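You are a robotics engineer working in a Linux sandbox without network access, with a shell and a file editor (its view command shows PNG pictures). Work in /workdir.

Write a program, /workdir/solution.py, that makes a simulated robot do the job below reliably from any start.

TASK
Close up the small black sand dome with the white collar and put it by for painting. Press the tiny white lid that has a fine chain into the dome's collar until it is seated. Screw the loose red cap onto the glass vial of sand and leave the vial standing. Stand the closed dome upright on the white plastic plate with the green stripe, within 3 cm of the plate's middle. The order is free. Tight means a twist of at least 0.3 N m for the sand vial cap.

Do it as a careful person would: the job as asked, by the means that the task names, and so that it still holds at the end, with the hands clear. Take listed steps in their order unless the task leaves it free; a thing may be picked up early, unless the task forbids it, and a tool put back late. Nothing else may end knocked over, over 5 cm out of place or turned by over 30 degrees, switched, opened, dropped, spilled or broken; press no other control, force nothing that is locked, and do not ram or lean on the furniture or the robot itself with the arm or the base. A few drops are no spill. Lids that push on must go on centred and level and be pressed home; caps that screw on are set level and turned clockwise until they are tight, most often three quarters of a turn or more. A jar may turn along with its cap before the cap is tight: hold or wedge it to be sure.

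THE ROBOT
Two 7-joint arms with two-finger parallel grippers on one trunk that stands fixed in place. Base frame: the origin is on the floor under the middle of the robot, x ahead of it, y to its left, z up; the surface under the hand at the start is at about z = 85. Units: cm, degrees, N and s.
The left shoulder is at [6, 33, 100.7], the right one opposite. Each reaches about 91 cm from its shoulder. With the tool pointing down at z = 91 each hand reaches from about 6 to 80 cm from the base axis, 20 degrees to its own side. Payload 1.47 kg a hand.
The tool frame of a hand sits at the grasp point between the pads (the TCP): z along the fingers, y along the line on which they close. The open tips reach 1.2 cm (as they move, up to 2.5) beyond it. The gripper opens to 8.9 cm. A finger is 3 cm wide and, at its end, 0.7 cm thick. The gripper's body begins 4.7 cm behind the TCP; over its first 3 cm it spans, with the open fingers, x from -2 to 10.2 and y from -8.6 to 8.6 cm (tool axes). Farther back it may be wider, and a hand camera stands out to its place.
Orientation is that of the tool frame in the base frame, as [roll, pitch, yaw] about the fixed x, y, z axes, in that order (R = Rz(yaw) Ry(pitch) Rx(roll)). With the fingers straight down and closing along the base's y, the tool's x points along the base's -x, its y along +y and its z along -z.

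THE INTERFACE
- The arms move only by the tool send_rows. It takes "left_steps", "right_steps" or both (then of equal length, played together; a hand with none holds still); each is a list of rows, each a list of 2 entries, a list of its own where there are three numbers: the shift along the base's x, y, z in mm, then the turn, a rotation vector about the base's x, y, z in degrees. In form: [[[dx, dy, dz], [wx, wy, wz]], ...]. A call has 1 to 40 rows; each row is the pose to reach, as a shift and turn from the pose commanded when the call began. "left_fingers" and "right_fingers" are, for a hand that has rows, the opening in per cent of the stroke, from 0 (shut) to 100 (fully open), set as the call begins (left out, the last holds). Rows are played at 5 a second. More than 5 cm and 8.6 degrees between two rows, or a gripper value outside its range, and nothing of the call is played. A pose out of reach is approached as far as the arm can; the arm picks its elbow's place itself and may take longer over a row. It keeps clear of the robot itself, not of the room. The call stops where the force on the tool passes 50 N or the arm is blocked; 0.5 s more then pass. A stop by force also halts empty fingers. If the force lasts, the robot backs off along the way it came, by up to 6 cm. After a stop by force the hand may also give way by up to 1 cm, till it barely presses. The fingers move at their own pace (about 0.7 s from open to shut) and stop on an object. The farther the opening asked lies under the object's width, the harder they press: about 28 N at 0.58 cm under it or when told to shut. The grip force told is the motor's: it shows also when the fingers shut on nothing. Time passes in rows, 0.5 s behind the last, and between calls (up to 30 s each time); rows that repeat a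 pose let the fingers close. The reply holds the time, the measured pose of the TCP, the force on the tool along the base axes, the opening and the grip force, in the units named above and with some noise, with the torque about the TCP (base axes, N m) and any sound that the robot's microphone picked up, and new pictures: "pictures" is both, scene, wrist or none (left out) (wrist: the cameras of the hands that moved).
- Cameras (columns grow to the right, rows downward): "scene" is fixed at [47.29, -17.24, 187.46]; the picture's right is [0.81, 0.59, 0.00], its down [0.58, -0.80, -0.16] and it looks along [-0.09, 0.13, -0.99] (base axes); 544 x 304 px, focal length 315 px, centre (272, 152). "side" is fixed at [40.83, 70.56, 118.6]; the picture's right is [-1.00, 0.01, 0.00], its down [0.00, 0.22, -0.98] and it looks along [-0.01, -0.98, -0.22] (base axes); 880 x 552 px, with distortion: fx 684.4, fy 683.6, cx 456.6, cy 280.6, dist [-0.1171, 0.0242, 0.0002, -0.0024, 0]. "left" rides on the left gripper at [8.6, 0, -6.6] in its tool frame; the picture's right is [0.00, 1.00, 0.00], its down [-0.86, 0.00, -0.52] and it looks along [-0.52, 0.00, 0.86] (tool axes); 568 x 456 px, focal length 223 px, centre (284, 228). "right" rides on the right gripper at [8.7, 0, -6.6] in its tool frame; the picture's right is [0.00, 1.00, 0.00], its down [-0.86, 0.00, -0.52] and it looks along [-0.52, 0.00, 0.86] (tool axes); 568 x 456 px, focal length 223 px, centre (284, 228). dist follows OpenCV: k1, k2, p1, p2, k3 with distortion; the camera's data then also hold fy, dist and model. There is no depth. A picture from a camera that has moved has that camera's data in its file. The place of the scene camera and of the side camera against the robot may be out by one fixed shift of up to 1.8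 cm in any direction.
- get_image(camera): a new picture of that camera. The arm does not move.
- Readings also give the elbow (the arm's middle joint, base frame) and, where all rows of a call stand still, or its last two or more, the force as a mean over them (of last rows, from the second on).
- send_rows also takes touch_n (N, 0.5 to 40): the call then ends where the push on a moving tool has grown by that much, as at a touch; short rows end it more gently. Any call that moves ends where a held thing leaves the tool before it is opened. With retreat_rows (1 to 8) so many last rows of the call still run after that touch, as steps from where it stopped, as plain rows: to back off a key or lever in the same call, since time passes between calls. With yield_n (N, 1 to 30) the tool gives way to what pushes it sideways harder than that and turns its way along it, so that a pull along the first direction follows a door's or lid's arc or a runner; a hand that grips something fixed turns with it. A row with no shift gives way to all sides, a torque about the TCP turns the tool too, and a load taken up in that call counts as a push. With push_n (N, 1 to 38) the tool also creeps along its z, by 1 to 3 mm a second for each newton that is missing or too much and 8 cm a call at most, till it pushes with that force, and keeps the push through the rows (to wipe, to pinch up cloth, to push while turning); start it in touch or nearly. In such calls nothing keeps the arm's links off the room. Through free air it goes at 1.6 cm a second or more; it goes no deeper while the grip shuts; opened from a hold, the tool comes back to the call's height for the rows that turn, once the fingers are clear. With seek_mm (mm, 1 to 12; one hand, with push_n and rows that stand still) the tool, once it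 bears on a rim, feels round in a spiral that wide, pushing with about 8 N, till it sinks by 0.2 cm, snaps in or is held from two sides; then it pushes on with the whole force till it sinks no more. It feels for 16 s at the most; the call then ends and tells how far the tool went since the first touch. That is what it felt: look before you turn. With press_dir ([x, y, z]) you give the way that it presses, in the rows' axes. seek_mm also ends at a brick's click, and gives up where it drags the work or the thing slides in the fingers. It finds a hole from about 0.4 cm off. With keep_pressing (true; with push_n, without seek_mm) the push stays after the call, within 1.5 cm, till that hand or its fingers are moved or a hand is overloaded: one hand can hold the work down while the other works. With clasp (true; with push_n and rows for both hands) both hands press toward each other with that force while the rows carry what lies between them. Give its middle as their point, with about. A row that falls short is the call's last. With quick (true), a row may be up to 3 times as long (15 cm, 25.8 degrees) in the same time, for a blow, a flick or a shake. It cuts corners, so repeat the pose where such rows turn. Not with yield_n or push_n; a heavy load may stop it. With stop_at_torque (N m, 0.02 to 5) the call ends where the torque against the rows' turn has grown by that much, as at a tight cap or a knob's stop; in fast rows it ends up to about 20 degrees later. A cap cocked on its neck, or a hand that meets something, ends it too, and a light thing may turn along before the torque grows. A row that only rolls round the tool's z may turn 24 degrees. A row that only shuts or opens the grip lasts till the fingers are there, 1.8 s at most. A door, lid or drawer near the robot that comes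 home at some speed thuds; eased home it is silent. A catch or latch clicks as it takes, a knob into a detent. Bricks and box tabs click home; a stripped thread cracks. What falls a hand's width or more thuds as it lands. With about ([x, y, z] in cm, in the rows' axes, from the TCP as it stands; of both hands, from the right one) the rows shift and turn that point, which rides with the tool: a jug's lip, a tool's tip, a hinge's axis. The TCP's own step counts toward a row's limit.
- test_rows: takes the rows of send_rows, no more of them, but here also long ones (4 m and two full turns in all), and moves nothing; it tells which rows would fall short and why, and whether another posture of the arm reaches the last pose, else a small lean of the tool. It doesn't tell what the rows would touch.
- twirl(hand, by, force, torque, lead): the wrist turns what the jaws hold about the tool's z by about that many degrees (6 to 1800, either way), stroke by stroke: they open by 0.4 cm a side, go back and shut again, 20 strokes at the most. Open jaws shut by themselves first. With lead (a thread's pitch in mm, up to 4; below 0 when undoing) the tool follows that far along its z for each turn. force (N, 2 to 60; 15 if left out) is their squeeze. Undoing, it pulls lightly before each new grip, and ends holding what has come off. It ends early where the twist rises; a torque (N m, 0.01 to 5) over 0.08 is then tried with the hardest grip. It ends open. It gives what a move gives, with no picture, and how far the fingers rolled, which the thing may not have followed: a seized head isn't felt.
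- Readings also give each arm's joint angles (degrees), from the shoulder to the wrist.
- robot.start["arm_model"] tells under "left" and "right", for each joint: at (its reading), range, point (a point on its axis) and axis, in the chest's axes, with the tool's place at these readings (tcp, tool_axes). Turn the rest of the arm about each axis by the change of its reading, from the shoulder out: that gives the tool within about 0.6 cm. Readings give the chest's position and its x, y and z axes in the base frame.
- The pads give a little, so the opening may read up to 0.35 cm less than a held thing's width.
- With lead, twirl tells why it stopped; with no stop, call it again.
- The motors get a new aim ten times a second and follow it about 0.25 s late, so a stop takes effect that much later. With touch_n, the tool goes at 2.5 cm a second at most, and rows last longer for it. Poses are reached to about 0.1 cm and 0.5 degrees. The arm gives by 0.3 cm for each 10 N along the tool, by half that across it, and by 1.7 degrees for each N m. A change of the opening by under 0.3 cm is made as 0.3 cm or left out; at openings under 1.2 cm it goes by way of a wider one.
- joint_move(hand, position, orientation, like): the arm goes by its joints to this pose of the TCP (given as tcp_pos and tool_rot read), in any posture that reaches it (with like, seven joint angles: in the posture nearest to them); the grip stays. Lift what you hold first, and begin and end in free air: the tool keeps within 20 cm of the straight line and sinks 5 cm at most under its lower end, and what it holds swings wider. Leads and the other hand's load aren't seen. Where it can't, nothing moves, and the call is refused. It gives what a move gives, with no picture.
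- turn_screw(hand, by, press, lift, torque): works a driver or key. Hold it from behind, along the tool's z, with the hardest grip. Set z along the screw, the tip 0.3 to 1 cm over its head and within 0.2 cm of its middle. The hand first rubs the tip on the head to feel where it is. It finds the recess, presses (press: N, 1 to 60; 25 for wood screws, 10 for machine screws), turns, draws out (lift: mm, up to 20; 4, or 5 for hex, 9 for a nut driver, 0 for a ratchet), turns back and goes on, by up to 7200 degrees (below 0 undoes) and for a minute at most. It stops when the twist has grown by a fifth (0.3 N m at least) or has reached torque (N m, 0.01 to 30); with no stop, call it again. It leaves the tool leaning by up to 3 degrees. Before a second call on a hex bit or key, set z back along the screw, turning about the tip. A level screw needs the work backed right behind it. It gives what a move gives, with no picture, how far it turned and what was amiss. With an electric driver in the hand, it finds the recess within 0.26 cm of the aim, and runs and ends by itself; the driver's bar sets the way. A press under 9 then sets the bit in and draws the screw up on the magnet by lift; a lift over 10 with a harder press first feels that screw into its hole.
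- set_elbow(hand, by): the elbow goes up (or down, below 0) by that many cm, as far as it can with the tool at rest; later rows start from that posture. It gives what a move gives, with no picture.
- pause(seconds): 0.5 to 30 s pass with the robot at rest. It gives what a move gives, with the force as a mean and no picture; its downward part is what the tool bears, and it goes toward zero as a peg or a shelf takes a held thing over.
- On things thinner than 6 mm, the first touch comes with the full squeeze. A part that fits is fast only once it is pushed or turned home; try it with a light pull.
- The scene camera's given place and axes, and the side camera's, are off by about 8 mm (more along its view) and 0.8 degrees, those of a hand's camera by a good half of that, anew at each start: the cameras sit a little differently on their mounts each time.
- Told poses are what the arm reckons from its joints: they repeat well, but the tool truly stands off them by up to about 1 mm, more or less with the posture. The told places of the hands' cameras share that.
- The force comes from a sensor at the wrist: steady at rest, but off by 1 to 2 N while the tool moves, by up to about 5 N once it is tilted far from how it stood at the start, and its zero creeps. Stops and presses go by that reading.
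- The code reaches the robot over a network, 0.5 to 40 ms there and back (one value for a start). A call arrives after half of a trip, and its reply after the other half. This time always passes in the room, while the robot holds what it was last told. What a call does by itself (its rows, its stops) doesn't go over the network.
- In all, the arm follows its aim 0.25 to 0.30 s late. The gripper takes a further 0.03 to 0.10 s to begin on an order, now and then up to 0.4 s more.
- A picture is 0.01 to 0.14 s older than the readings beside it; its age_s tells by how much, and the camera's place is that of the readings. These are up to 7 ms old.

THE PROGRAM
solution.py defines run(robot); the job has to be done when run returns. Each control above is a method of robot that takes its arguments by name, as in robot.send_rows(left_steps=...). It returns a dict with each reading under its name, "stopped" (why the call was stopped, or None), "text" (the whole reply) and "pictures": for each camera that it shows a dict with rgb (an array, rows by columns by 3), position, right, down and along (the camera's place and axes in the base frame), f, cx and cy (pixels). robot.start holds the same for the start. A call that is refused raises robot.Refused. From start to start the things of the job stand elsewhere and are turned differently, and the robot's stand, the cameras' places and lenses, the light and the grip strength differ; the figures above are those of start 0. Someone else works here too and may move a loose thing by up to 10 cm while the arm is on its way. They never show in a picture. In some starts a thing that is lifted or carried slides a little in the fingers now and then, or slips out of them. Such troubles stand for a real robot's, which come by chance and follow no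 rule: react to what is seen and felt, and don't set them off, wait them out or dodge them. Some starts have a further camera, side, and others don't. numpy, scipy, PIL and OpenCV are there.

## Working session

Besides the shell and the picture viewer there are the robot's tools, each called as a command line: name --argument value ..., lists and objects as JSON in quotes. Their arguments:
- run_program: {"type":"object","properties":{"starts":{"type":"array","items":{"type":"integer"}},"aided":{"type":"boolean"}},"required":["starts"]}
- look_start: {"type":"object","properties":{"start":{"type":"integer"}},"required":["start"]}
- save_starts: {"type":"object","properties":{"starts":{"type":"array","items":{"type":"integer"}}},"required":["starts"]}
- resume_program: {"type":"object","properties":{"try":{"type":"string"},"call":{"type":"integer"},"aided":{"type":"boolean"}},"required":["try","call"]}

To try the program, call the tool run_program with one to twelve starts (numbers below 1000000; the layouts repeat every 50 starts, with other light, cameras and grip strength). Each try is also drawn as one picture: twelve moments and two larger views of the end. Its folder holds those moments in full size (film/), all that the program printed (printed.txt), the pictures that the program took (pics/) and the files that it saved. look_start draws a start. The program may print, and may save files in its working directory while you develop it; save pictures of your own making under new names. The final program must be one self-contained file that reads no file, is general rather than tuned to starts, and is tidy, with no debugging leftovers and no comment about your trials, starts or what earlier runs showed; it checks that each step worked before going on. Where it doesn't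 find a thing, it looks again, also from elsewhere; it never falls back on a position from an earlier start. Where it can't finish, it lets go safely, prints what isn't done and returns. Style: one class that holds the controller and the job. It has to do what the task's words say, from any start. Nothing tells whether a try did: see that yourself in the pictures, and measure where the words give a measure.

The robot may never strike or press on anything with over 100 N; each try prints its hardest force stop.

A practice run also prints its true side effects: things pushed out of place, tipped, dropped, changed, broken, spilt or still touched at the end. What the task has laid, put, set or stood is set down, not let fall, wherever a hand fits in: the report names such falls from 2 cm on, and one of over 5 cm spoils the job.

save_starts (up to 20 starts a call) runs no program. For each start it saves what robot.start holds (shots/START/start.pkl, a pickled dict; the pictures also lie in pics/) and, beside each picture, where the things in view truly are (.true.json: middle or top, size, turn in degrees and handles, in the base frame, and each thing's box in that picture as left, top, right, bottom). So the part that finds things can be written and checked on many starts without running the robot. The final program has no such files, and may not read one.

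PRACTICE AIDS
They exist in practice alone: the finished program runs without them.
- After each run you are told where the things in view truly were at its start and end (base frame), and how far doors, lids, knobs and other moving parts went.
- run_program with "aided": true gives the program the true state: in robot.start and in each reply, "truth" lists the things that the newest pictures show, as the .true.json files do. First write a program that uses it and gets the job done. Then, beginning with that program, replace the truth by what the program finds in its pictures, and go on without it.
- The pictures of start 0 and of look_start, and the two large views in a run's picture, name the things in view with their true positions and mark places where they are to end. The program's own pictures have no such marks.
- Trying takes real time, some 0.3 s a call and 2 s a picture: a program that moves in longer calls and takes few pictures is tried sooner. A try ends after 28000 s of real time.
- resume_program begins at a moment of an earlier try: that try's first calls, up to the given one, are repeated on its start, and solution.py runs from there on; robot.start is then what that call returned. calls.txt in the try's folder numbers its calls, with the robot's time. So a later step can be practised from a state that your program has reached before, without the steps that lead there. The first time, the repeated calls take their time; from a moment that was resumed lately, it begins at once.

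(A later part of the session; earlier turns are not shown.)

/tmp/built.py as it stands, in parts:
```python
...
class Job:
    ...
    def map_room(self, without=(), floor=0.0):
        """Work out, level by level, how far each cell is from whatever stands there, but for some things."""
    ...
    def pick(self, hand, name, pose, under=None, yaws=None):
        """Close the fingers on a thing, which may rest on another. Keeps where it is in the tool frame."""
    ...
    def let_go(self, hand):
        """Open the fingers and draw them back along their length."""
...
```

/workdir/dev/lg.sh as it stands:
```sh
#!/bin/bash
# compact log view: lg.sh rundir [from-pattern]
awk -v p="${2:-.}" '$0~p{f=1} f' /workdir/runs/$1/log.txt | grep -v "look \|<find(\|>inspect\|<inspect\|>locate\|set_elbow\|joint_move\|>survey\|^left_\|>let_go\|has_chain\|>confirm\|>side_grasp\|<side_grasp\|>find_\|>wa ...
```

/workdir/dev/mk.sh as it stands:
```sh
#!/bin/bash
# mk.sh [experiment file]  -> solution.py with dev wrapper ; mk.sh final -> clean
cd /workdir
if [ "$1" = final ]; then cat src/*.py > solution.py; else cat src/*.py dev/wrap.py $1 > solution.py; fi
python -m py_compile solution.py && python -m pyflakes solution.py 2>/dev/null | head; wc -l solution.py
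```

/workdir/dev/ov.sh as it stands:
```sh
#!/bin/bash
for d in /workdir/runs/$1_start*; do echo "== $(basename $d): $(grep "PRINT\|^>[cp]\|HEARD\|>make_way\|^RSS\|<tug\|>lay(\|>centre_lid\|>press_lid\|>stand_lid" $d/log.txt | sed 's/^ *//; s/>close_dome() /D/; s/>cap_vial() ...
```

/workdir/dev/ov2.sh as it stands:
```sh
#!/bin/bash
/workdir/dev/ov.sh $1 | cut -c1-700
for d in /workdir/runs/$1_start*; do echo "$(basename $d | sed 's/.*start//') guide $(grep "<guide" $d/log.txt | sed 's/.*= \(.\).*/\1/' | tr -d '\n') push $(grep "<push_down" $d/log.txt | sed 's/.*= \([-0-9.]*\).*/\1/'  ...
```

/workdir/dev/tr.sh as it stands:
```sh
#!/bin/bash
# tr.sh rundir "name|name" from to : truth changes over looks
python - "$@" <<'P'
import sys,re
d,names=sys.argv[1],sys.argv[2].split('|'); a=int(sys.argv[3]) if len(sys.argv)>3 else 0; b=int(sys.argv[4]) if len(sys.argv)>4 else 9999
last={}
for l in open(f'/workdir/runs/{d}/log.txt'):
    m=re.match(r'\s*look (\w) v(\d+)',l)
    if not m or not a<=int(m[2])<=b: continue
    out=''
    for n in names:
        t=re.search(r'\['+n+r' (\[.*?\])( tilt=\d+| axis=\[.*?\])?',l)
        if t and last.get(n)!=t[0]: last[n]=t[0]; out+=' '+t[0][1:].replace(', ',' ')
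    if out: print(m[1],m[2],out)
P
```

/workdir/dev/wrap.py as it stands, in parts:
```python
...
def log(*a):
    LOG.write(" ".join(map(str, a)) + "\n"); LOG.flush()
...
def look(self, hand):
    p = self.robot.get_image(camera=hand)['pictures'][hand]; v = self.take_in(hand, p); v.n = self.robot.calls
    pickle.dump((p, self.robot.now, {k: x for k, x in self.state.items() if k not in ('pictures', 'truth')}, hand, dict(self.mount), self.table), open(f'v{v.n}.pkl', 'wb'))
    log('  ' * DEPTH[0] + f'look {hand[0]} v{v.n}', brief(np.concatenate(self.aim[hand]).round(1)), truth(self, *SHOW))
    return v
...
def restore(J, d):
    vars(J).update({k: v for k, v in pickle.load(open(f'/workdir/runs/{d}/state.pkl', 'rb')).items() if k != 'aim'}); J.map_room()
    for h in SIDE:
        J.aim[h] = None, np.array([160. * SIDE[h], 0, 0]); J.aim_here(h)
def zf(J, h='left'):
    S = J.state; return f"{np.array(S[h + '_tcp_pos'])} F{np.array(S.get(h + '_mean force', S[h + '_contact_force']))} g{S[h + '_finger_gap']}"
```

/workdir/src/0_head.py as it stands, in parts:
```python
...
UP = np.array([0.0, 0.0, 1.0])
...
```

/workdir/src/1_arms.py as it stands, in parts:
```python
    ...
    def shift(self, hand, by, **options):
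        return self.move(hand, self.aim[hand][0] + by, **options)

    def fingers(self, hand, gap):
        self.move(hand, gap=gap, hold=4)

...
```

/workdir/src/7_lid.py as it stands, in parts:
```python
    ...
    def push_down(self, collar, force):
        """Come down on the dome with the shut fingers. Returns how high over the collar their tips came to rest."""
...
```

```bash
cd /workdir; dev/ov2.sh 063
```

```text
== 063_start122: D#24 tugT stand D#88 centre D#114 press HEARD snap D#130 V#139 way#152 lay#166 V#170 V#248 P#254 All done. RSS 298 CPU 87.92071326 
== 063_start123: D#24 tugT stand D#95 centre stand D#135 press HEARD snap D#160 V#168 V#242 P#248 lay#284 P#288 All done. RSS 300 CPU 82.360773781 
== 063_start124: D#27 tugT stand D#100 centre !the dome is not where it was D#135 press HEARD snap D#153 V#161 !(right hand): LEFT V#183 !(right hand): LEFT V#207 V#311 P#318 lay#361 P#365 All done. RSS 297 CPU 89.398520954 
== 063_start125: D#27 tugF tugT stand D#115 centre D#141 press HEARD snap D#157 V#165 V#241 P#247 lay#288 P#292 All done. RSS 298 CPU 82.395610933 
== 063_start126: D#26 tugT stand D#111 centre D#136 press HEARD snap D#152 V#160 V#252 P#258 lay#297 P#301 All done. RSS 297 CPU 85.963427239 
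== 063_start127: D#26 tugF tugT stand D#117 centre D#144 press HEARD snap D#160 V#168 V#241 P#247 lay#283 P#287 All done. RSS 297 CPU 79.32815662 
== 063_start128: D#27 tugT stand D#95 centre D#120 press HEARD snap D#136 V#144 V#216 P#222 lay#262 P#267 All done. RSS 299 CPU 79.85909522 
== 063_start129: D#25 tugT stand D#84 centre D#109 press HEARD snap D#125 V#133 V#205 P#212 lay#249 P#253 All done. RSS 301 CPU 76.743508294 
122 guide TT push -0.10 0.63 0.62  rim 89.36  T 85.01 lid [36.9 1.2 89.5] tilt=0 cap [42.9 -21.8 91.4] tilt=0
123 guide TF push -0.01 1.03 0.98 1.01 0.67  rim 89.33  T 84.98 lid [37.2 -11.6 89.5] tilt=1 cap [52.0 -27.5 91.4] tilt=0
124 guide TF push -0.08 0.66 0.68  rim 89.33  T 85.02 lid [48.1 -23.9 89.5] tilt=1 cap [31.5 8.1 91.4] tilt=0
125 guide TT push -0.16 0.79 0.78  rim 89.32  T 84.98 lid [34.8 -28.2 89.6] tilt=1 cap [47.7 13.3 91.4] tilt=0
126 guide TT push -0.05 0.65 0.65  rim 89.37  T 85.04 lid [34.2 -23.0 89.5] tilt=1 cap [31.6 10.4 91.4] tilt=0
127 guide TT push -0.08 0.66 0.67  rim 89.37  T 85.02 lid [40.8 -6.9 89.5] tilt=1 cap [57.4 8.0 91.4] tilt=0
128 guide TT push -0.01 0.66 0.67  rim 89.36  T 85.02 lid [35.7 8.8 89.5] tilt=1 cap [39.5 -17.9 91.4] tilt=0
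129 guide TT push -0.18 0.68 0.68  rim 89.35  T 85.01 lid [42.6 11.4 89.5] tilt=1 cap [48.3 -20.7 91.4] tilt=0
```

```bash
cd /workdir; dev/lg.sh 063_start125 ">thread_lid" 150 | head -120; dev/tr.sh 063_start125 "dome|lid|toggle" 60 170
```

```text
 >thread_lid([46.42 1.99 89.32]) #62 t=185
 <choose(right,0,<88>) = ([36.6 -1.44 93.04],[-195 0 -55],0.00)
 <choose(right,0,<24>) = ([42.73 -7.74 93.04],[-145 0 -55],0.00)
 >align((<v69>,<v67>,<v70>),[46.42 1.99 89.32]) #70 t=208
 climb ([46.35 2.01 89.3],0.62)
 climb ([46.39 2.13 89.22],0.62)
 climb ([46.29 2.08 89.24],0.63)
 climb ([46.44 1.85 89.14],0.74)
 <align = [46.42 1.99 89.32]
 <find_bar = ([46.46 1.7 91.23],[0.92 0.31 -0.22])
 >tug([46.47 3.76 94.08],[46.42 1.99 89.32]) #72 t=224
 <tug = False
 >align((<v94>,<v96>,<v97>),[46.42 1.99 89.32]) #97 t=252
 climb ([46.35 2.05 89.26],0.64)
 climb ([46.37 2.12 89.21],0.63)
 climb ([46.33 2.07 89.24],0.65)
 climb ([46.44 1.91 89.19],0.76)
 <align = [46.42 1.99 89.32]
 <find_bar = ([46.49 1.92 91.1 ],[0.78 0.53 -0.32])
 >tug([46.4 3.83 94.1 ],[46.42 1.99 89.32]) #99 t=269
 <tug = True
 >stand_lid((<v109>,<v107>,<v110>),[46.42 1.99 89.32]) #110 t=281
 climb ([46.38 2.24 91.29 70.44 1.34],0.44)
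 mv l #113 [46.51, 3.92, 91.76] [280. 12. -10.] F [0.2, 0.6, 0.0] Tz -0.02 g 1.41 16.7 stop 
<close_dome = False
>close_dome() #115 t=291
 <locate = [46.27 2.08 89.36]
 <shows([46.27 2.08 89.36],white) = True
 <lid_on_dome = [46.52 2.42 89.98 184.74 0. ]
 >dome_hindrance() #125 t=311
 <choose(left,2.50,(([46.27 2.08 92.03],[280 0 0],0))) = ([46.27 2.08 92.03],[280 0 0],1.05)
 <choose(right,0,<88>) = ([36.45 -1.35 93.05],[-195 0 -55],0.00)
 <choose(right,0,<24>) = ([42.58 -7.65 93.05],[-145 0 -55],0.00)
 <dome_hindrance = 1.05
 >centre_lid([46.27 2.08 89.32],[46.52 2.42 89.98 184.74 0. ]) #125 t=311
 >pick(left,lid,[46.52 2.42 89.98 184.74 0. ]) #125 t=311
 <choose(left,1.96,grasps) = ([46.52 2.42 92.1 ],[143. -0. 0.],0.00)
 mv l #127 [46.46, 2.34, 92.5] [143. -0. 0.] F [-0.2, 0.4, -0.4] Tz 0.0 g 1.98 0.0 
 mv l #128 [46.47, 2.35, 92.09] [143. -0. 0.] F [0.1, 0.4, 0.0] Tz 0.0 g 1.98 0.0 
 holds lid True 1.44 17.9
 >guide([-0.56 -0. 2.77],[143. -0. 0.],[46.27 2.08 89.32],((0.42,0.50,20),(0.42,0.15,20),(0.42,0.05,20),(0.42,-0.05,20)..)..) #130 t=326
 mv l #131 [45.56, 2.54, 92.63] [143. -20. 0.] F [0.0, 0.2, -0.4] Tz -0.01 g 1.44 17.9 
 mv l #132 [45.57, 2.54, 92.3] [143. -20. 0.] F [-0.2, 0.4, -0.4] Tz -0.01 g 1.44 17.9 
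 mv l #133 [45.58, 2.53, 92.21] [143. -20. 0.] F [-0.1, 0.3, -0.2] Tz -0.01 g 1.44 17.6 
 mv l #134 [45.56, 2.53, 92.13] [143. -20. 0.] F [-0.2, 0.3, -0.2] Tz -0.01 g 1.44 17.6 
 mv l #135 [45.55, 2.55, 92.02] [143. -20. 0.] F [-0.3, 0.2, -0.3] Tz 0.0 g 1.44 17.8 
 <guide = True
 >guide([-0.56 -0. 2.77],[143. -0. 0.],[46.27 2.08 89.32],((0.60,-0.14,20),(0.80,-0.13,20),(1.05,-0.14,0),(1.05,-0.25,0))..) #135 t=338
 mv l #136 [45.42, 2.67, 92.03] [143. -20. 0.] F [0.0, 0.3, -0.4] Tz -0.02 g 1.44 17.7 
 mv l #137 [45.26, 2.8, 91.99] [143. -20. 0.] F [-0.3, 0.4, -0.3] Tz -0.01 g 1.44 18.1 
 mv l #138 [45.81, 2.36, 91.95] [143. -0. 0.] F [-0.3, 0.3, -0.4] Tz 0.0 g 1.44 17.8 
 mv l #139 [45.82, 2.32, 91.84] [143. -0. 0.] F [-0.3, 0.4, -0.5] Tz 0.0 g 1.44 18.0 
 <guide = True
<close_dome = False
>close_dome() #141 t=352
 <locate = [45.86 2.29 89.3]
 <shows([45.86 2.29 89.3 ],white) = True
 <lid_on_dome = [46.01 2.22 89.78 26.62 0. ]
 >dome_hindrance() #149 t=369
 <choose(left,2.50,(([45.86 2.29 92.03],[280 0 0],0))) = ([45.86 2.29 92.03],[280 0 0],1.29)
 <choose(right,0,<88>) = ([36.04 -1.14 93.05],[-195 0 -55],0.00)
 <choose(right,0,<24>) = ([42.17 -7.43 93.05],[-145 0 -55],0.00)
 <dome_hindrance = 1.29
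 >press_lid([45.86 2.29 89.32]) #149 t=369
 >push_down([45.86 2.29 89.32],12) #149 t=369
 mv l #151 [45.83, 2.25, 93.37] [142. 0. 0.] F [-0.5, 0.3, -0.3] Tz 0.0 g 0.0 22.7 
 HEARD snap
 mv l #152 [45.9, 2.26, 92.54] [142. -1. 0.] F [-0.4, 0.0, 0.6] Tz 0.0 g 0.0 22.2 stop 
 <push_down = 0.79
 >push_down([45.86 2.29 89.32],2) #153 t=385
 mv l #155 [45.76, 2.26, 93.28] [142. 0. 0.] F [-0.3, 0.2, -0.2] Tz 0.0 g 0.0 22.7 
 mv l #156 [45.78, 2.28, 92.53] [142. 0. 0.] F [-0.4, 0.3, 0.5] Tz -0.01 g 0.0 22.3 stop 
 <push_down = 0.78
<close_dome = False
>close_dome() #157 t=393
 <locate = [45.94 2.31 89.33]
 <shows([45.94 2.31 89.33],white) = True
<close_dome = True
>cap_vial() #165 t=409
 <locate = [47.6 13.23 84.87]
 <shows([47.6 13.23 91.97],red) = False
 <choose(left,4.50,<20>) = ([47.31 14.75 88.89],[101.01 -75. 0. ],1.30)
 >take(right,cap) #171 t=422
 <locate = [50.98 -23.03 85.58]
 >pick(right,cap,[50.98 -23.03 85.58]) #178 t=437
 <choose(right,4.06,grasps) = ([50.98 -23.03 87.63],[-167. -0. 0.],0.00)
 mv r #180 [51.0, -23.04, 88.1] [-167. -0. 0.] F [0.2, -0.5, 0.0] Tz 0.0 g 4.03 0.0 
 mv r #181 [50.98, -23.04, 87.66] [-167. -0. 0.] F [0.0, -0.2, -0.2] Tz 0.0 g 4.03 0.1 
 holds cap True 2.89 17.0
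 >hold_vial([47.6 13.23 84.87],[47.31 14.75 88.89],[101.01 -75. 0. ]) #184 t=457
 climb ([47.59 13.16 84.9],0.27)
 mv l #188 [47.35, 14.79, 88.9] [101. -75. 0.] F [-0.7, 0.7, -0.4] Tz 0.04 g 4.48 0.0 
 holds vial True 2.81 27.6
 >set_cap([47.6 13.23 84.87],[-250.49]) #190 t=469
 mv r #192 [47.04, 13.02, 94.25] [-250. -0. 0.] F [0.1, -0.6, 0.8] Tz -0.01 g 2.89 17.0 stop 
 >feel_in(right,[47.61 13.22 94.25],0.20) #192 t=480
 mv r #193 [47.66, 13.22, 94.07] [-250. -0. 0.] F [-0.2, -0.5, 0.0] Tz -0.01 g 2.89 16.4 
 <feel_in = True
 mv r #194 [47.62, 13.25, 93.8] [-250. -0. 0.] F [-0.1, -0.4, 0.6] Tz -0.01 g 2.89 16.6 stop 
 climb ([47.61 13.22 91.65 95.09 -4.82],0.57)
 climb ([47.61 13.21 91.66 79.32 -4.13],0.57)
 climb ([47.61 13.22 91.64 101.41 -5.33],0.57)
 <examine_cap = [47.61 13.21 91.66 79.32 -4.13]
 >tighten([47.61 13.21 91.66 79.32 -4.13],-218.99,-281.99) #202 t=494
 mv r #203 [47.57, 13.16, 95.7] [-219. 0. 0.] F [-0.2, -0.6, 0.1] Tz 0.0 g 3.8 0.0 
 mv r #204 [47.59, 13.15, 93.69] [-219. 0. 0.] F [0.2, -0.4, -0.3] Tz 0.0 g 3.8 0.0 
 holds cap True 2.89 28.4
 mv r #206 [47.59, 13.2, 93.65] [-282. 0. 0.] F [0.2, -0.6, -0.3] Tz 0.03 g 2.89 28.0 
 mv r #208 [47.59, 13.18, 93.62] [-219. 0. 0.] F [-0.1, -0.4, -0.2] Tz 0.0 g 3.8 0.0 
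 holds cap True 2.93 27.9
 mv r #210 [47.58, 13.19, 93.56] [-282. 0. 0.] F [-0.4, -0.3, -0.1] Tz 0.02 g 2.93 27.9 
 mv r #212 [47.61, 13.17, 93.56] [-219. 0. 0.] F [0.0, -0.5, -0.2] Tz 0.0 g 3.8 0.1 
 holds cap True 2.89 28.0
 mv r #214 [47.58, 13.19, 93.52] [-282. 0. 0.] F [-0.4, -0.5, -0.2] Tz 0.02 g 2.89 27.7 
 mv r #216 [47.59, 13.2, 93.47] [-219. 0. 0.] F [-0.2, -0.5, -0.1] Tz 0.0 g 3.8 0.1 
 holds cap True 2.93 27.7
 mv r #218 [47.57, 13.17, 93.44] [-280. 0. 0.] F [-0.7, -0.2, 0.0] Tz -0.15 g 2.93 27.6 stop 
 mv r #219 [47.55, 13.18, 93.44] [-281. 0. 0.] F [-0.7, -0.4, -0.1] Tz 0.04 g 2.93 27.7 
 mv r #220 [47.54, 13.18, 93.43] [-283. 0. 0.] F [-0.5, -0.9, -0.2] Tz 0.23 g 2.93 28.1 
 mv r #221 [47.53, 13.18, 93.43] [-284. 0. 0.] F [-0.2, -0.6, 0.1] Tz 0.25 g 2.93 27.8 
r 67  dome [46.4 2.1 87.2] tilt=0 lid [46.4 2.0 94.1] tilt=10 toggle [46.5 1.7 91.2] axis=[-0.84 -0.44 -0.31]
r 69  toggle [46.4 1.7 91.2] axis=[-0.85 -0.44 -0.29]
r 74  lid [46.4 2.3 91.1] tilt=9 toggle [46.2 2.2 89.6] axis=[-0.08 0.98 -0.19]
r 76  lid [46.4 2.3 91.5] tilt=9 toggle [46.2 2.1 89.6] axis=[-0.05 0.97 0.24]
r 78  lid [46.4 2.3 91.7] tilt=9 toggle [46.3 2.0 89.6] axis=[-0.02 0.88 0.48]
r 80  lid [46.4 2.3 91.8] tilt=9 toggle [46.3 2.0 89.6] axis=[0.05 0.7 0.72]
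r 82  lid [46.4 2.3 91.9] tilt=9 toggle [46.3 1.9 89.6] axis=[0.1 0.61 0.79]
r 84  lid [46.4 2.3 92.1] tilt=9 toggle [46.3 1.9 89.6] axis=[0.18 0.4 0.9]
r 86  lid [46.4 2.3 92.3] tilt=9 toggle [46.3 1.8 89.6] axis=[0.29 0.14 0.95]
r 88  lid [46.4 2.2 92.4] tilt=11 toggle [46.5 2.1 89.6] axis=[0.78 -0.6 0.21]
r 90  lid [46.4 2.2 92.5] tilt=11 toggle [46.4 1.9 89.6] axis=[0.74 -0.47 0.48]
r 92  lid [46.4 2.2 92.7] tilt=11 toggle [46.4 1.9 89.8] axis=[0.78 -0.45 0.44]
r 94  lid [46.4 2.3 94.0] tilt=11 toggle [46.4 2.0 91.1] axis=[0.79 -0.45 0.42]
r 96  lid [46.4 2.2 94.0] tilt=11 toggle [46.4 2.0 91.1] axis=[0.78 -0.45 0.43]
l 97  toggle [46.4 2.0 91.1] axis=[0.79 -0.45 0.41]
r 101  lid [46.3 2.3 91.0] tilt=11 toggle [46.3 2.0 88.1] axis=[0.79 -0.45 0.41]
r 103  dome [46.3 2.0 87.3] tilt=4 lid [46.3 2.3 91.5] tilt=11 toggle [46.3 2.0 88.6] axis=[0.7 -0.46 0.54]
r 105  dome [46.3 2.1 87.4] tilt=4 lid [46.4 2.4 91.7] tilt=11 toggle [46.4 2.1 88.8] axis=[0.7 -0.46 0.54]
r 107  dome [46.2 2.1 87.2] tilt=0 lid [46.4 2.3 91.1] tilt=11 toggle [46.3 2.1 88.1] axis=[0.78 -0.44 0.43]
r 109  lid [46.3 2.3 91.0] tilt=11 toggle [46.4 2.0 88.1] axis=[0.78 -0.44 0.45]
l 110  toggle [46.4 2.0 88.1] axis=[0.77 -0.44 0.47]
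l 119  lid [46.5 2.4 89.8] tilt=0 toggle [46.4 2.3 86.9] axis=[0.79 -0.45 0.41]
l 143  dome [45.9 2.4 87.2] tilt=0 lid [45.9 2.3 89.3] tilt=0 toggle [45.7 2.2 86.3] axis=[0.77 -0.48 0.42]
l 159  lid [45.9 2.4 89.3] tilt=0 toggle [45.8 2.2 86.3] axis=[0.77 -0.49 0.41]
```

View /workdir/runs/063_start125/film.png

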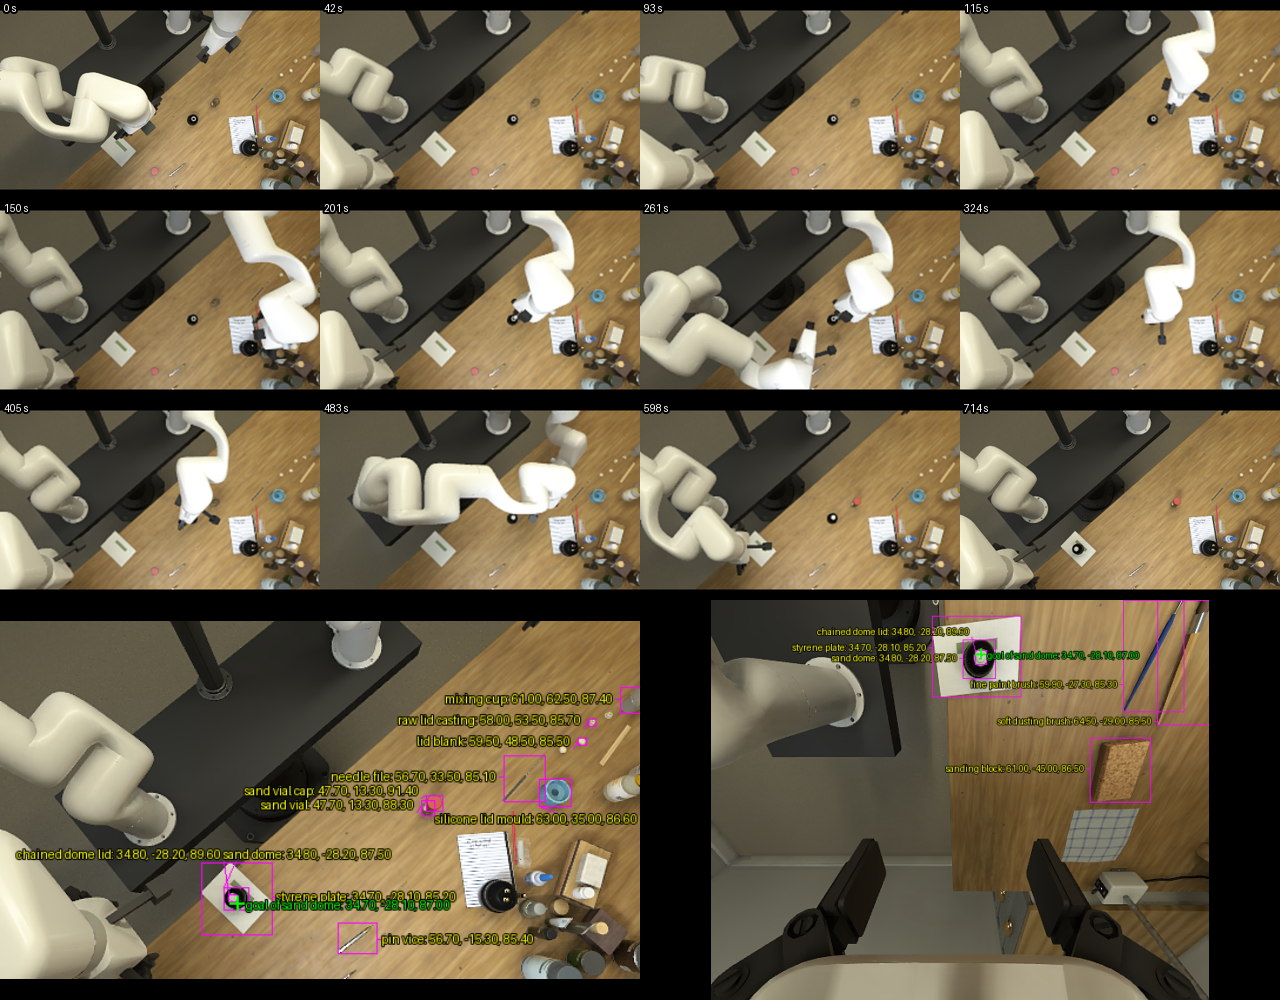

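```bash
cd /workdir; sed -n 145,160p runs/063_start125/calls.txt | cut -c1-260; cat dev/e29.py | head -30; cat dev/e28.py; grep -h "HEARD" runs/0[56]*/log.txt | sed 's/  */ /g' | sort | uniq -c
```

```text
145 360.8 s get_image
146 364.6 s send_rows
147 364.6 s get_image
148 368.6 s send_rows
149 368.7 s get_image
150 376.4 s send_rows
151 378.2 s send_rows
152 383.2 s send_rows
153 384.8 s send_rows
154 386.5 s send_rows
155 388.3 s send_rows
156 391.5 s send_rows
157 393.1 s send_rows
158 397.5 s send_rows
159 397.5 s get_image
160 401.5 s send_rows

def main(J):
    restore(J,'059_start118'); J.rim=89.39; J.places={'dome':np.array([40.3,7.2,89.39,0,0])}; J.map_room()
    J.shift('left', 1.3*heading(WAY)-0.3*UP, step=0.15)
    J.let_go('left'); J.park('right'); J.park('left')
    J.insist(J.take_stock,2); J.places['lid']=np.array([40.3,7.2,91,0,0]); J.threaded=True
    J.insist(J.close_dome, 7); J.insist(J.stand_clear, 2)
WAY=20

def main(J):
    J.insist(J.take_stock, 3); J.insist(J.close_dome, 14); J.insist(J.stand_clear, 2)
     49  HEARD snap
      1  HEARD thud
```

```bash
cd /workdir; for d in runs/05[0-9]_start* runs/06*_start*; do [ -f $d/log.txt ] || continue; r=$(grep "<feel_collar" $d/log.txt | tail -1| sed 's/.* \(8[0-9.]*\) *\].*/\1/'); echo "$(basename $d) rim $r $(grep -A12 ">press_lid" $d/log.txt | grep "HEARD\|<push_down\|>push_down" | sed 's/.*>push_down(.*,\([0-9]*\)).*/F\1/; s/.*= \([-0-9.]*\).*/\1/; s/ *HEARD //' | tr '\n' ' ') $(dev/tr.sh $(basename $d) lid | tail -1 | cut -d' ' -f4-)"; done | grep F1
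```

```text
054_start105 rim 89.35 F12 snap 0.65 F2 0.66  lid [44.3 -27.5 89.5] tilt=1
054_start107 rim 89.34 F12 snap 0.67 F2 0.68  lid [47.6 -21.4 89.5] tilt=1
054_start108 rim 89.34 F12 snap 0.69 F2 0.66  lid [33.8 -26.4 89.5] tilt=1
054_start109 rim 89.38 F12 snap 0.65 F2 0.67  lid [46.1 -33.9 89.5] tilt=1
054_start110 rim 89.39 F12 snap 0.65 F2 0.67  lid [50.8 -31.2 89.5] tilt=1
054_start111 rim 89.38 F12 1.06 F20 1.11 F30 1.11 F12 1.04 F20 1.04 F30 1.06 F12 1.05 F20 snap 0.66 F2  lid [36.7 -29.2 89.5] tilt=1
054_start78 rim 89.33 F12 snap 0.65 F2 0.65  lid [35.9 8.8 89.5] tilt=1
054_start79 rim 89.3 F12 snap 0.67 F2 0.68  lid [42.5 11.6 89.5] tilt=2
058_start109 rim 89.37 F12 snap 0.68 F2 0.66  lid [46.1 -33.9 89.5] tilt=2
058_start111 rim 89.34 F12 1.14 F20 1.11 F30 snap  lid [36.7 -29.2 89.5] tilt=1
058_start112 rim 89.35 F12 1.18 F20 1.08 F30 1.10 F12 1.15 F20 1.13 F30 1.09 F12 1.11 F20 1.05 F30 1.04 F12 1.02 F20 1.02 F30 1.04 F12 snap 0.66 F2 0.66  lid [36.3 -10.5 89.5] tilt=1
058_start113 rim 89.42 F12 snap 0.68 F2 0.69  lid [40.6 -28.7 89.5] tilt=1
058_start114 rim 89.36 F12 snap 0.66 F2 0.65  lid [36.3 -12.2 89.5] tilt=1
058_start115 rim 89.33 F12 1.10 F20 1.10 F30 1.10  lid [42.6 -34.0 89.5] tilt=1
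058_start116 rim 89.29 F12 snap 0.66 F2 0.69  lid [38.8 -17.4 89.5] tilt=1
058_start117 rim 89.36 F12 1.12 F20 1.14 F30 snap  lid [43.7 -17.9 89.5] tilt=1
059_start111 rim 89.37 F12 1.08 F20 1.10 F30 1.13 F12 snap 0.63 F2 0.66  lid [46.8 -2.4 89.2] tilt=0
059_start112 rim 89.34 F12 snap 0.68 F2 0.68  lid [37.9 14.6 89.2] tilt=0
059_start115 rim 89.32 F12 snap 0.66 F2 0.66  lid [44.7 -0.5 89.2] tilt=0
059_start117 rim 89.34 F12 snap 0.66 F2 0.68  lid [44.3 7.3 89.2] tilt=0
059_start118 rim 89.39 F12 snap 0.64 F2 0.64  lid [39.8 7.1 89.2] tilt=0
059_start119 rim 89.39 F12 snap 0.64 F2 0.63  lid [40.7 9.5 89.2] tilt=0
059_start120 rim 89.33 F12 snap 0.66 F2 0.66  lid [43.0 -0.5 89.2] tilt=0
059_start121 rim 89.41 F12 snap 0.65 F2 0.67  lid [44.0 6.1 89.2] tilt=0
061_start118 rim  F12 snap 0.67 F2 0.65  lid [40.5 8.2 89.2] tilt=0
062_start118 rim  F12 snap 0.65 F2 0.66  lid [40.3 7.1 89.2] tilt=0
063_start122 rim 89.36 F12 snap 0.63 F2 0.62  lid [36.9 1.2 89.5] tilt=0
063_start123 rim 89.33 F12 1.03 F20 0.98 F30 1.01  lid [37.2 -11.6 89.5] tilt=1
063_start124 rim 89.33 F12 snap 0.66 F2 0.68  lid [48.1 -23.9 89.5] tilt=1
063_start125 rim 89.32 F12 snap 0.79 F2 0.78  lid [34.8 -28.2 89.6] tilt=1
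063_start126 rim 89.37 F12 snap 0.65 F2 0.65  lid [34.2 -23.0 89.5] tilt=1
063_start127 rim 89.37 F12 snap 0.66 F2 0.67  lid [40.8 -6.9 89.5] tilt=1
063_start128 rim 89.36 F12 snap 0.66 F2 0.67  lid [35.7 8.8 89.5] tilt=1
063_start129 rim 89.35 F12 snap 0.68 F2 0.68  lid [42.6 11.4 89.5] tilt=1
```

```bash
cd /workdir; cat > dev/e30.py <<'E'

def main(J):
    restore(J,'063_start125'); J.rim=89.32; J.places={'dome':np.array([45.88,2.3,89.32,0,0])}; J.map_room()
    collar=np.array([45.88,2.3,89.32])
    J.look('left')
    if MODE==0:
        for f in (2,12,2,20,2,30,2):
            J.sound=''; J.push_down(collar,f); J.look('left')
    else:
        J.pick('left','lid',np.array([45.88,2.3,89.32+0.55,0,0]),'dome',[143.])
        for k in range(4):
            J.shift('left',0.2*UP,step=0.1,hold=4); log(zf(J)); J.look('left')
        J.shift('left',-0.8*UP,step=0.1,hold=4); J.let_go('left'); J.look('left')
        J.push_down(collar,2)
MODE=0
E
dev/mk.sh dev/e30.py
```

```text
1427 solution.py
```

resume_program --try "063_start125" --call 157 --aided true

```text
start 125: the program ran to its end; ended at 462 s after 36 calls; force stops 0; side effects: none; picture: runs/064_start125/film.png
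truly, at the start (base frame, cm): sand dome middle [46.4, 2.1, 87.2], turned -80.0 degrees; sand vial middle [47.6, 13.3, 88.3], turned -93.0 degrees; styrene plate middle [34.7, -28.1, 85.2], turned 5.0 degrees; sand vial cap middle [51.0, -23.0, 85.5], turned -90.0 degrees; pin vice middle [56.7, -15.3, 85.4], turned 84.0 degrees; brass wire offcut middle [56.0, -3.5, 85.2], turned -88.0 degrees; fine paint brush middle [59.9, -27.3, 85.3], turned 82.0 degrees; needle file middle [56.7, 33.5, 85.1], turned -86.0 degrees; red marking pen middle [63.7, 22.6, 85.3], turned 136.0 degrees; engine black jar lid middle [70.0, -18.0, 88.8], turned -90.0 degrees; soft dusting brush middle [64.5, -29.0, 85.5], turned 96.0 degrees; ruled memo pad middle [64.7, 13.5, 85.2], turned -128.0 degrees; engine black paint jar middle [70.0, -18.0, 87.0], turned -90.0 degrees; lid chain toggle middle [66.9, 15.4, 85.6], turned to -9.2 degrees (shut 0.0, open 110.0); silicone lid mould middle [63.0, 35.0, 86.6], turned -90.0 degrees; steam dome middle [69.4, 10.6, 89.4], turned -124.0 degrees
truly, at the end (base frame, cm): sand dome middle [46.2, 2.2, 87.2], turned -77.0 degrees; sand vial middle [47.6, 13.3, 88.3], turned -93.0 degrees; styrene plate middle [34.7, -28.1, 85.2], turned 5.0 degrees; chained dome lid middle [46.2, 2.2, 89.3], turned -112.0 degrees; lid chain toggle middle [46.1, 2.0, 86.3], turned to -110.0 degrees (shut 0.0, open 110.0); brass wire offcut middle [56.0, -3.5, 85.2], turned -88.0 degrees; pin vice middle [56.7, -15.3, 85.4], turned 84.0 degrees; ruled memo pad middle [64.7, 13.5, 85.2], turned -128.0 degrees; steam dome middle [69.4, 10.6, 89.4], turned -124.0 degrees; sand vial cap middle [51.0, -23.0, 85.5], turned -90.0 degrees; red marking pen middle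 [63.7, 22.6, 85.3], turned 136.0 degrees; small parts bag middle [67.4, 21.4, 85.2]; glue cap middle [72.2, 18.7, 92.0], turned -78.0 degrees; glue bottle middle [72.2, 18.7, 89.1], turned -78.0 degrees; engine black jar lid middle [70.0, -18.0, 88.8], turned -90.0 degrees; cement brush cap middle [75.6, 13.7, 88.3], turned -94.0 degrees
truly, parts that move: lid chain toggle turns from 0 (shut) to 110 (open) degrees: -9.2 at the start, -110 to 11.3 on the way, -110 at the end; parts box lid turns from 0 (shut) to 105 (open) degrees: -0 at the start, -0 to -0 on the way, -0 at the end; leading wheels turns from 0 (shut) to 360 (open) degrees: -0 at the start, -0 to -0 on the way, -0 at the end
```

```bash
cd /workdir; dev/lg.sh 064_start125 . 150; dev/tr.sh 064_start125 "dome|lid|toggle"; sed -i 's/^MODE=0/MODE=1/' dev/e30.py; dev/mk.sh dev/e30.py
```

```text
>push_down([45.88 2.3 89.32],2) #1 t=393
 mv l #3 [45.9, 2.31, 93.36] [142. 0. 0.] F [-0.4, 0.2, -0.3] Tz 0.0 g 0.0 22.7 
 mv l #4 [45.89, 2.31, 92.54] [142. 0. 0.] F [-0.5, 0.3, 0.4] Tz 0.0 g 0.0 21.6 stop 
<push_down = 0.79
>push_down([45.88 2.3 89.32],12) #6 t=402
 mv l #8 [45.9, 2.32, 93.34] [142. 0. 0.] F [-0.4, 0.3, -0.4] Tz -0.01 g 0.0 22.7 
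 mv l #9 [45.96, 2.3, 92.51] [142. -1. -0.] F [-0.9, 0.5, 0.9] Tz -0.01 g 0.0 22.0 stop 
<push_down = 0.76
>push_down([45.88 2.3 89.32],2) #11 t=412
 mv l #13 [45.78, 2.29, 93.37] [142. 0. 0.] F [-0.5, 0.4, -0.3] Tz 0.0 g 0.0 22.2 
 mv l #14 [45.77, 2.29, 92.55] [142. 0. 0.] F [-0.3, 0.6, 0.1] Tz -0.01 g 0.0 22.4 stop 
<push_down = 0.80
>push_down([45.88 2.3 89.32],20) #16 t=420
 mv l #18 [45.88, 2.28, 93.32] [142. 0. 0.] F [-0.5, 0.5, -0.6] Tz -0.01 g 0.0 22.3 
 mv l #19 [46.0, 2.24, 92.53] [142. -0. -0.] F [-0.9, 0.3, 1.4] Tz -0.01 g 0.0 21.9 stop 
<push_down = 0.78
>push_down([45.88 2.3 89.32],2) #21 t=432
 mv l #23 [45.69, 2.4, 93.33] [142. 0. 0.] F [-0.6, 0.4, -0.2] Tz 0.0 g 0.0 22.3 
 mv l #24 [45.75, 2.35, 92.52] [142. 0. -0.] F [-0.4, 0.6, 0.4] Tz -0.01 g 0.0 22.7 stop 
<push_down = 0.77
>push_down([45.88 2.3 89.32],30) #26 t=440
 mv l #28 [45.83, 2.33, 93.35] [142. 0. 0.] F [-0.4, 0.5, -0.2] Tz -0.01 g 0.0 22.9 
 mv l #29 [46.33, 2.14, 92.56] [142. -1. 0.] F [-0.8, 0.9, 1.2] Tz -0.01 g 0.0 21.8 stop 
<push_down = 0.81
>push_down([45.88 2.3 89.32],2) #31 t=453
 mv l #33 [45.89, 2.26, 93.24] [142. 0. 0.] F [-0.5, 0.4, -0.4] Tz -0.01 g 0.0 22.9 
 mv l #34 [45.9, 2.23, 92.53] [143. -0. -0.] F [-0.6, 0.5, 0.3] Tz 0.0 g 0.0 22.2 stop 
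<push_down = 0.78
RSS 184 CPU 1.196091755
l 1  dome [45.9 2.4 87.2] tilt=0 lid [45.9 2.4 89.3] tilt=0 toggle [45.8 2.2 86.3] axis=[0.77 -0.49 0.41]
l 21  dome [46.0 2.4 87.2] tilt=0 lid [46.0 2.4 89.3] tilt=0 toggle [45.9 2.2 86.3] axis=[0.77 -0.48 0.42]
l 26  toggle [45.9 2.2 86.3] axis=[0.77 -0.49 0.41]
l 31  dome [46.3 2.2 87.2] tilt=0 lid [46.2 2.1 89.3] tilt=0 toggle [46.1 2.0 86.3] axis=[0.78 -0.48 0.4]
l 36  dome [46.2 2.2 87.2] tilt=0 lid [46.2 2.2 89.3] tilt=0 toggle [46.1 2.0 86.3] axis=[0.77 -0.48 0.41]
1427 solution.py
```

resume_program --try "063_start125" --call 157 --aided true

```text
start 125: the program ran to its end; ended at 402 s after 5 calls; force stops 0; side effects: sand dome/cap is still touched; picture: runs/065_start125/film.png
truly, at the start (base frame, cm): sand dome middle [46.4, 2.1, 87.2], turned -80.0 degrees; sand vial middle [47.6, 13.3, 88.3], turned -93.0 degrees; styrene plate middle [34.7, -28.1, 85.2], turned 5.0 degrees; sand vial cap middle [51.0, -23.0, 85.5], turned -90.0 degrees; pin vice middle [56.7, -15.3, 85.4], turned 84.0 degrees; brass wire offcut middle [56.0, -3.5, 85.2], turned -88.0 degrees; fine paint brush middle [59.9, -27.3, 85.3], turned 82.0 degrees; needle file middle [56.7, 33.5, 85.1], turned -86.0 degrees; red marking pen middle [63.7, 22.6, 85.3], turned 136.0 degrees; engine black jar lid middle [70.0, -18.0, 88.8], turned -90.0 degrees; soft dusting brush middle [64.5, -29.0, 85.5], turned 96.0 degrees; ruled memo pad middle [64.7, 13.5, 85.2], turned -128.0 degrees; engine black paint jar middle [70.0, -18.0, 87.0], turned -90.0 degrees; lid chain toggle middle [66.9, 15.4, 85.6], turned to -9.2 degrees (shut 0.0, open 110.0); silicone lid mould middle [63.0, 35.0, 86.6], turned -90.0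 degrees; steam dome middle [69.4, 10.6, 89.4], turned -124.0 degrees
truly, at the end (base frame, cm): sand dome middle [45.9, 2.3, 87.2], turned -79.0 degrees; sand vial middle [47.6, 13.3, 88.3], turned -93.0 degrees; styrene plate middle [34.7, -28.1, 85.2], turned 5.0 degrees; chained dome lid middle [45.9, 2.3, 89.3], turned -115.0 degrees; brass wire offcut middle [56.0, -3.5, 85.2], turned -88.0 degrees; pin vice middle [56.7, -15.3, 85.4], turned 84.0 degrees; ruled memo pad middle [64.7, 13.5, 85.2], turned -128.0 degrees; steam dome middle [69.4, 10.6, 89.4], turned -124.0 degrees; sand vial cap middle [51.0, -23.0, 85.5], turned -90.0 degrees; red marking pen middle [63.7, 22.6, 85.3], turned 136.0 degrees; small parts bag middle [67.4, 21.4, 85.2]; glue cap middle [72.2, 18.7, 92.0], turned -78.0 degrees; glue bottle middle [72.2, 18.7, 89.1], turned -78.0 degrees; engine black jar lid middle [70.0, -18.0, 88.8], turned -90.0 degrees; cement brush cap middle [75.6, 13.7, 88.3], turned -94.0 degrees; engine black paint jar middle [70.0, -18.0, 87.0], turned -90.0 degrees
truly, parts that move: lid chain toggle turns from 0 (shut) to 110 (open) degrees: -9.2 at the start, -9.2 to -9.2 on the way, -9.2 at the end
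<run_path>.Job.Setback: the fingers missed the lid
```

```bash
cd /workdir; dev/lg.sh 065_start125 . 150 | head; grep -n "left the tool\|LEFT" runs/063_start124/log.txt | cut -c1-250; dev/lg.sh 063_start124 ">cap_vial" 150 | head -60;  dev/tr.sh 063_start124 "cap" 160 300
```

```text
>pick(left,lid,[45.88 2.3 89.87],dome..) #1 t=393
 <choose(left,1.96,grasps) = ([45.88 2.3 92. ],[143. -0. 0.],0.00)
 mv l #3 [45.9, 2.33, 92.37] [143. -0. 0.] F [-0.2, 0.2, -0.2] Tz -0.01 g 2.01 0.1 
 mv l #4 [45.85, 2.37, 91.98] [143. -0. 0.] F [-0.4, 0.2, -0.4] Tz -0.01 g 2.01 0.0 
 holds lid False 1.03 17.1
 !pick Setback('the fingers missed the lid') #5
Traceback (most recent call last):
 File "solution.py", line 1397, in run
 try: main(J)
 ~~~~^^^
256:      STOP 181 stopped in row 6 (right hand): the held thing left the tool; the commanded pose is now the measured one
264:  !cap_vial Setback('stopped in row 6 (right hand): the held thing left the tool; the commanded pose is now the measured one') #181
265:PRINT Setback: stopped in row 6 (right hand): the held thing left the tool; the commanded pose is now the measured one
302:      STOP 205 stopped in row 20 (right hand): the held thing left the tool; the commanded pose is now the measured one
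310:  !cap_vial Setback('stopped in row 20 (right hand): the held thing left the tool; the commanded pose is now the measured one') #205
311:PRINT Setback: stopped in row 20 (right hand): the held thing left the tool; the commanded pose is now the measured one
>cap_vial() #161 t=410
 <locate = [31.49 8.04 84.91]
 <shows([31.49 8.04 92.01],red) = False
 <choose(left,4.50,(([31.73 9.57 88.92],[81.15 -75. 0. ],4.61),([31.65 9.58 88.92],[84.15 -75. 0. ],5.32),([31.57 9.58 88.92],[87.15 -75. 0. ],6.03),(
 >take(right,cap) #167 t=422
 <locate = [50.9 -13.04 85.62]
 >pick(right,cap,[50.9 -13.04 85.62]) #175 t=439
 <choose(right,4.06,grasps) = ([50.9 -13.04 87.67],[-155. -0. 0.],0.01)
 mv r #177 [50.85, -13.05, 88.0] [-155. -0. 0.] F [-0.6, 0.8, 0.0] Tz 0.01 g 4.03 0.0 
 mv r #178 [50.84, -13.04, 87.59] [-155. -0. 0.] F [-0.4, 0.9, -0.5] Tz 0.0 g 4.03 0.1 
 holds cap True 2.92 16.0
 STOP 181 stopped in row 6 (right hand): the held thing left the tool; the commanded pose is now the measured one
 mv r #181 [43.81, -10.96, 91.3] [-161. -0. -0.] F [-0.4, 1.0, -1.1] Tz -0.01 g 2.41 0.2 stop [45 -2 -14 129 -1 53 12] [29.2 -6.8 95.9 -255.3] clock: 
 !cap_vial Setback('stopped in row 6 (right hand): the held thing left the tool; the commanded pose is now the measured one') #181
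PRINT Setback: stopped in row 6 (right hand): the held thing left the tool; the commanded pose is now the measured one
>recover() #181 t=453
 holds cap False 2.41 0.2
 >unwind(right) #183 t=457
 >unwind(left) #183 t=457
>cap_vial() #183 t=457
 <locate = [31.47 8.04 84.9]
 <shows([31.47 8.04 92. ],red) = False
 <choose(left,4.50,(([31.71 9.57 88.92],[81.17 -75. 0. ],4.63),([31.63 9.58 88.92],[84.17 -75. 0. ],5.33),([31.55 9.58 88.92],[87.17 -75. 0. ],6.04),(
 >take(right,cap) #192 t=476
 <locate = [46.76 -10.47 85.62]
 >pick(right,cap,[46.76 -10.47 85.62]) #199 t=494
 <choose(right,4.06,grasps) = ([46.76 -10.47 87.68],[-152. -0. 0.],0.00)
 mv r #201 [46.77, -10.46, 88.02] [-152. -0. 0.] F [-0.8, 0.7, -0.8] Tz 0.0 g 4.03 0.0 
 mv r #202 [46.8, -10.47, 87.66] [-152. -0. 0.] F [-0.7, 0.8, -0.4] Tz 0.0 g 4.03 0.0 
 holds cap True 2.88 16.7
 STOP 205 stopped in row 20 (right hand): the held thing left the tool; the commanded pose is now the measured one
 mv r #205 [30.87, -7.13, 95.26] [-255. -0. -0.] F [-1.0, 0.2, -0.8] Tz -0.02 g 2.41 0.1 stop [-8 -32 48 139 25 66 100] [29.2 -6.8 95.9 -255.3] clock:
 !cap_vial Setback('stopped in row 20 (right hand): the held thing left the tool; the commanded pose is now the measured one') #205
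PRINT Setback: stopped in row 20 (right hand): the held thing left the tool; the commanded pose is now the measured one
>recover() #205 t=510
 holds cap False 2.41 0.1
 >unwind(right) #207 t=514
 >unwind(left) #207 t=514
>cap_vial() #207 t=514
 <locate = [31.51 8.06 84.89]
 <shows([31.51 8.06 91.99],red) = False
 <choose(left,4.50,(([31.74 9.58 88.9 ],[81.15 -75. 0. ],4.60),([31.66 9.59 88.9 ],[84.15 -75. 0. ],5.31),([31.58 9.6 88.9 ],[87.15 -75. 0. ],6.02),([
 >take(right,cap) #216 t=534
 <locate = [34.19 -7.84 85.58]
 >pick(right,cap,[34.19 -7.84 85.58]) #232 t=566
 <choose(right,4.06,grasps) = ([34.19 -7.84 87.64],[-137. -0. 0.],0.01)
 mv r #234 [34.17, -7.88, 88.01] [-137. -0. 0.] F [-0.5, 1.4, -0.6] Tz 0.0 g 4.0 0.0 
 mv r #235 [34.19, -7.85, 87.59] [-137. -0. 0.] F [-0.1, 1.1, -0.6] Tz 0.0 g 4.0 0.1 
 holds cap True 2.88 18.0
 >hold_vial([31.51 8.06 84.89],[31.74 9.58 88.9 ],[81.15 -75. 0. ]) #238 t=584
 climb ([31.54 7.93 84.84],0.30)
 mv l #241 [31.73, 9.61, 88.87] [81. -75. 0.] F [0.5, 0.0, -0.1] Tz -0.09 g 4.46 0.0 
 holds vial True 2.77 27.8
 >set_cap([31.51 8.06 84.89],[-255.35]) #243 t=595
 mv r #246 [30.93, 7.95, 94.08] [-255. -0. -0.] F [-0.8, 0.6, 0.1] Tz -0.01 g 2.88 18.5 stop 
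 >feel_in(right,[31.5 8.07 94.08],0.20) #246 t=605
 mv r #247 [31.51, 8.03, 93.95] [-255. -0. -0.] F [-0.5, 1.4, 0.9] Tz -0.01 g 2.88 18.8 
 <feel_in = True
 mv r #248 [31.49, 8.1, 93.52] [-255. 0. -0.] F [-1.1, 1.3, 0.3] Tz 0.0 g 2.88 18.8 stop 
 climb ([31.43 7.98 91.69 72.68 -1.74],0.62)
l 161  cap [51.0 -13.0 85.5] tilt=0
l 187  cap [46.8 -10.4 85.5] tilt=0
l 212  cap [34.3 -7.8 85.5] tilt=0
l 240  cap [29.2 -6.9 94.1] tilt=0
r 252  cap [31.5 8.0 91.7] tilt=1
```

```bash
cd /workdir; cat > dev/e30.py <<'E'

def main(J):
    restore(J,'063_start125'); J.rim=89.32; J.places={'dome':np.array([45.88,2.3,89.32,0,0])}; J.map_room()
    collar=np.array([45.88,2.3,89.32])
    J.look('left')
    with contextlib.suppress(J.Setback): J.pick('left','lid',np.array([45.88,2.3,89.32+0.5,0,0]),'dome',[143.])
    J.fingers('left',0)
    for k in range(4):
        J.shift('left',0.2*UP,step=0.1,hold=4); log(zf(J)); J.look('left')
    J.shift('left',-0.8*UP,step=0.1,hold=4); J.let_go('left'); J.look('left')
    J.push_down(collar,2)
E
dev/mk.sh dev/e30.py
```

```text
1423 solution.py
```

resume_program --try "063_start125" --call 157 --aided true

```text
start 125: the program ran to its end; ended at 427 s after 22 calls; force stops 0; side effects: none; picture: runs/066_start125/film.png
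truly, at the start (base frame, cm): sand dome middle [46.4, 2.1, 87.2], turned -80.0 degrees; sand vial middle [47.6, 13.3, 88.3], turned -93.0 degrees; styrene plate middle [34.7, -28.1, 85.2], turned 5.0 degrees; sand vial cap middle [51.0, -23.0, 85.5], turned -90.0 degrees; pin vice middle [56.7, -15.3, 85.4], turned 84.0 degrees; brass wire offcut middle [56.0, -3.5, 85.2], turned -88.0 degrees; fine paint brush middle [59.9, -27.3, 85.3], turned 82.0 degrees; needle file middle [56.7, 33.5, 85.1], turned -86.0 degrees; red marking pen middle [63.7, 22.6, 85.3], turned 136.0 degrees; engine black jar lid middle [70.0, -18.0, 88.8], turned -90.0 degrees; soft dusting brush middle [64.5, -29.0, 85.5], turned 96.0 degrees; ruled memo pad middle [64.7, 13.5, 85.2], turned -128.0 degrees; engine black paint jar middle [70.0, -18.0, 87.0], turned -90.0 degrees; lid chain toggle middle [66.9, 15.4, 85.6], turned to -9.2 degrees (shut 0.0, open 110.0); silicone lid mould middle [63.0, 35.0, 86.6], turned -90.0 degrees; steam dome middle [69.4, 10.6, 89.4], turned -124.0 degrees
truly, at the end (base frame, cm): sand dome middle [45.9, 2.3, 87.2], turned -80.0 degrees; sand vial middle [47.6, 13.3, 88.3], turned -93.0 degrees; styrene plate middle [34.7, -28.1, 85.2], turned 5.0 degrees; chained dome lid middle [45.9, 2.3, 89.3], turned -115.0 degrees; brass wire offcut middle [56.0, -3.5, 85.2], turned -88.0 degrees; pin vice middle [56.7, -15.3, 85.4], turned 84.0 degrees; ruled memo pad middle [64.7, 13.5, 85.2], turned -128.0 degrees; steam dome middle [69.4, 10.6, 89.4], turned -124.0 degrees; sand vial cap middle [51.0, -23.0, 85.5], turned -90.0 degrees; red marking pen middle [63.7, 22.6, 85.3], turned 136.0 degrees; small parts bag middle [67.4, 21.4, 85.2]; glue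 cap middle [72.2, 18.7, 92.0], turned -78.0 degrees; glue bottle middle [72.2, 18.7, 89.1], turned -78.0 degrees; engine black jar lid middle [70.0, -18.0, 88.8], turned -90.0 degrees; cement brush cap middle [75.6, 13.7, 88.3], turned -94.0 degrees; engine black paint jar middle [70.0, -18.0, 87.0], turned -90.0 degrees
truly, parts that move: lid chain toggle turns from 0 (shut) to 110 (open) degrees: -9.2 at the start, -9.2 to -9.2 on the way, -9.2 at the end
```

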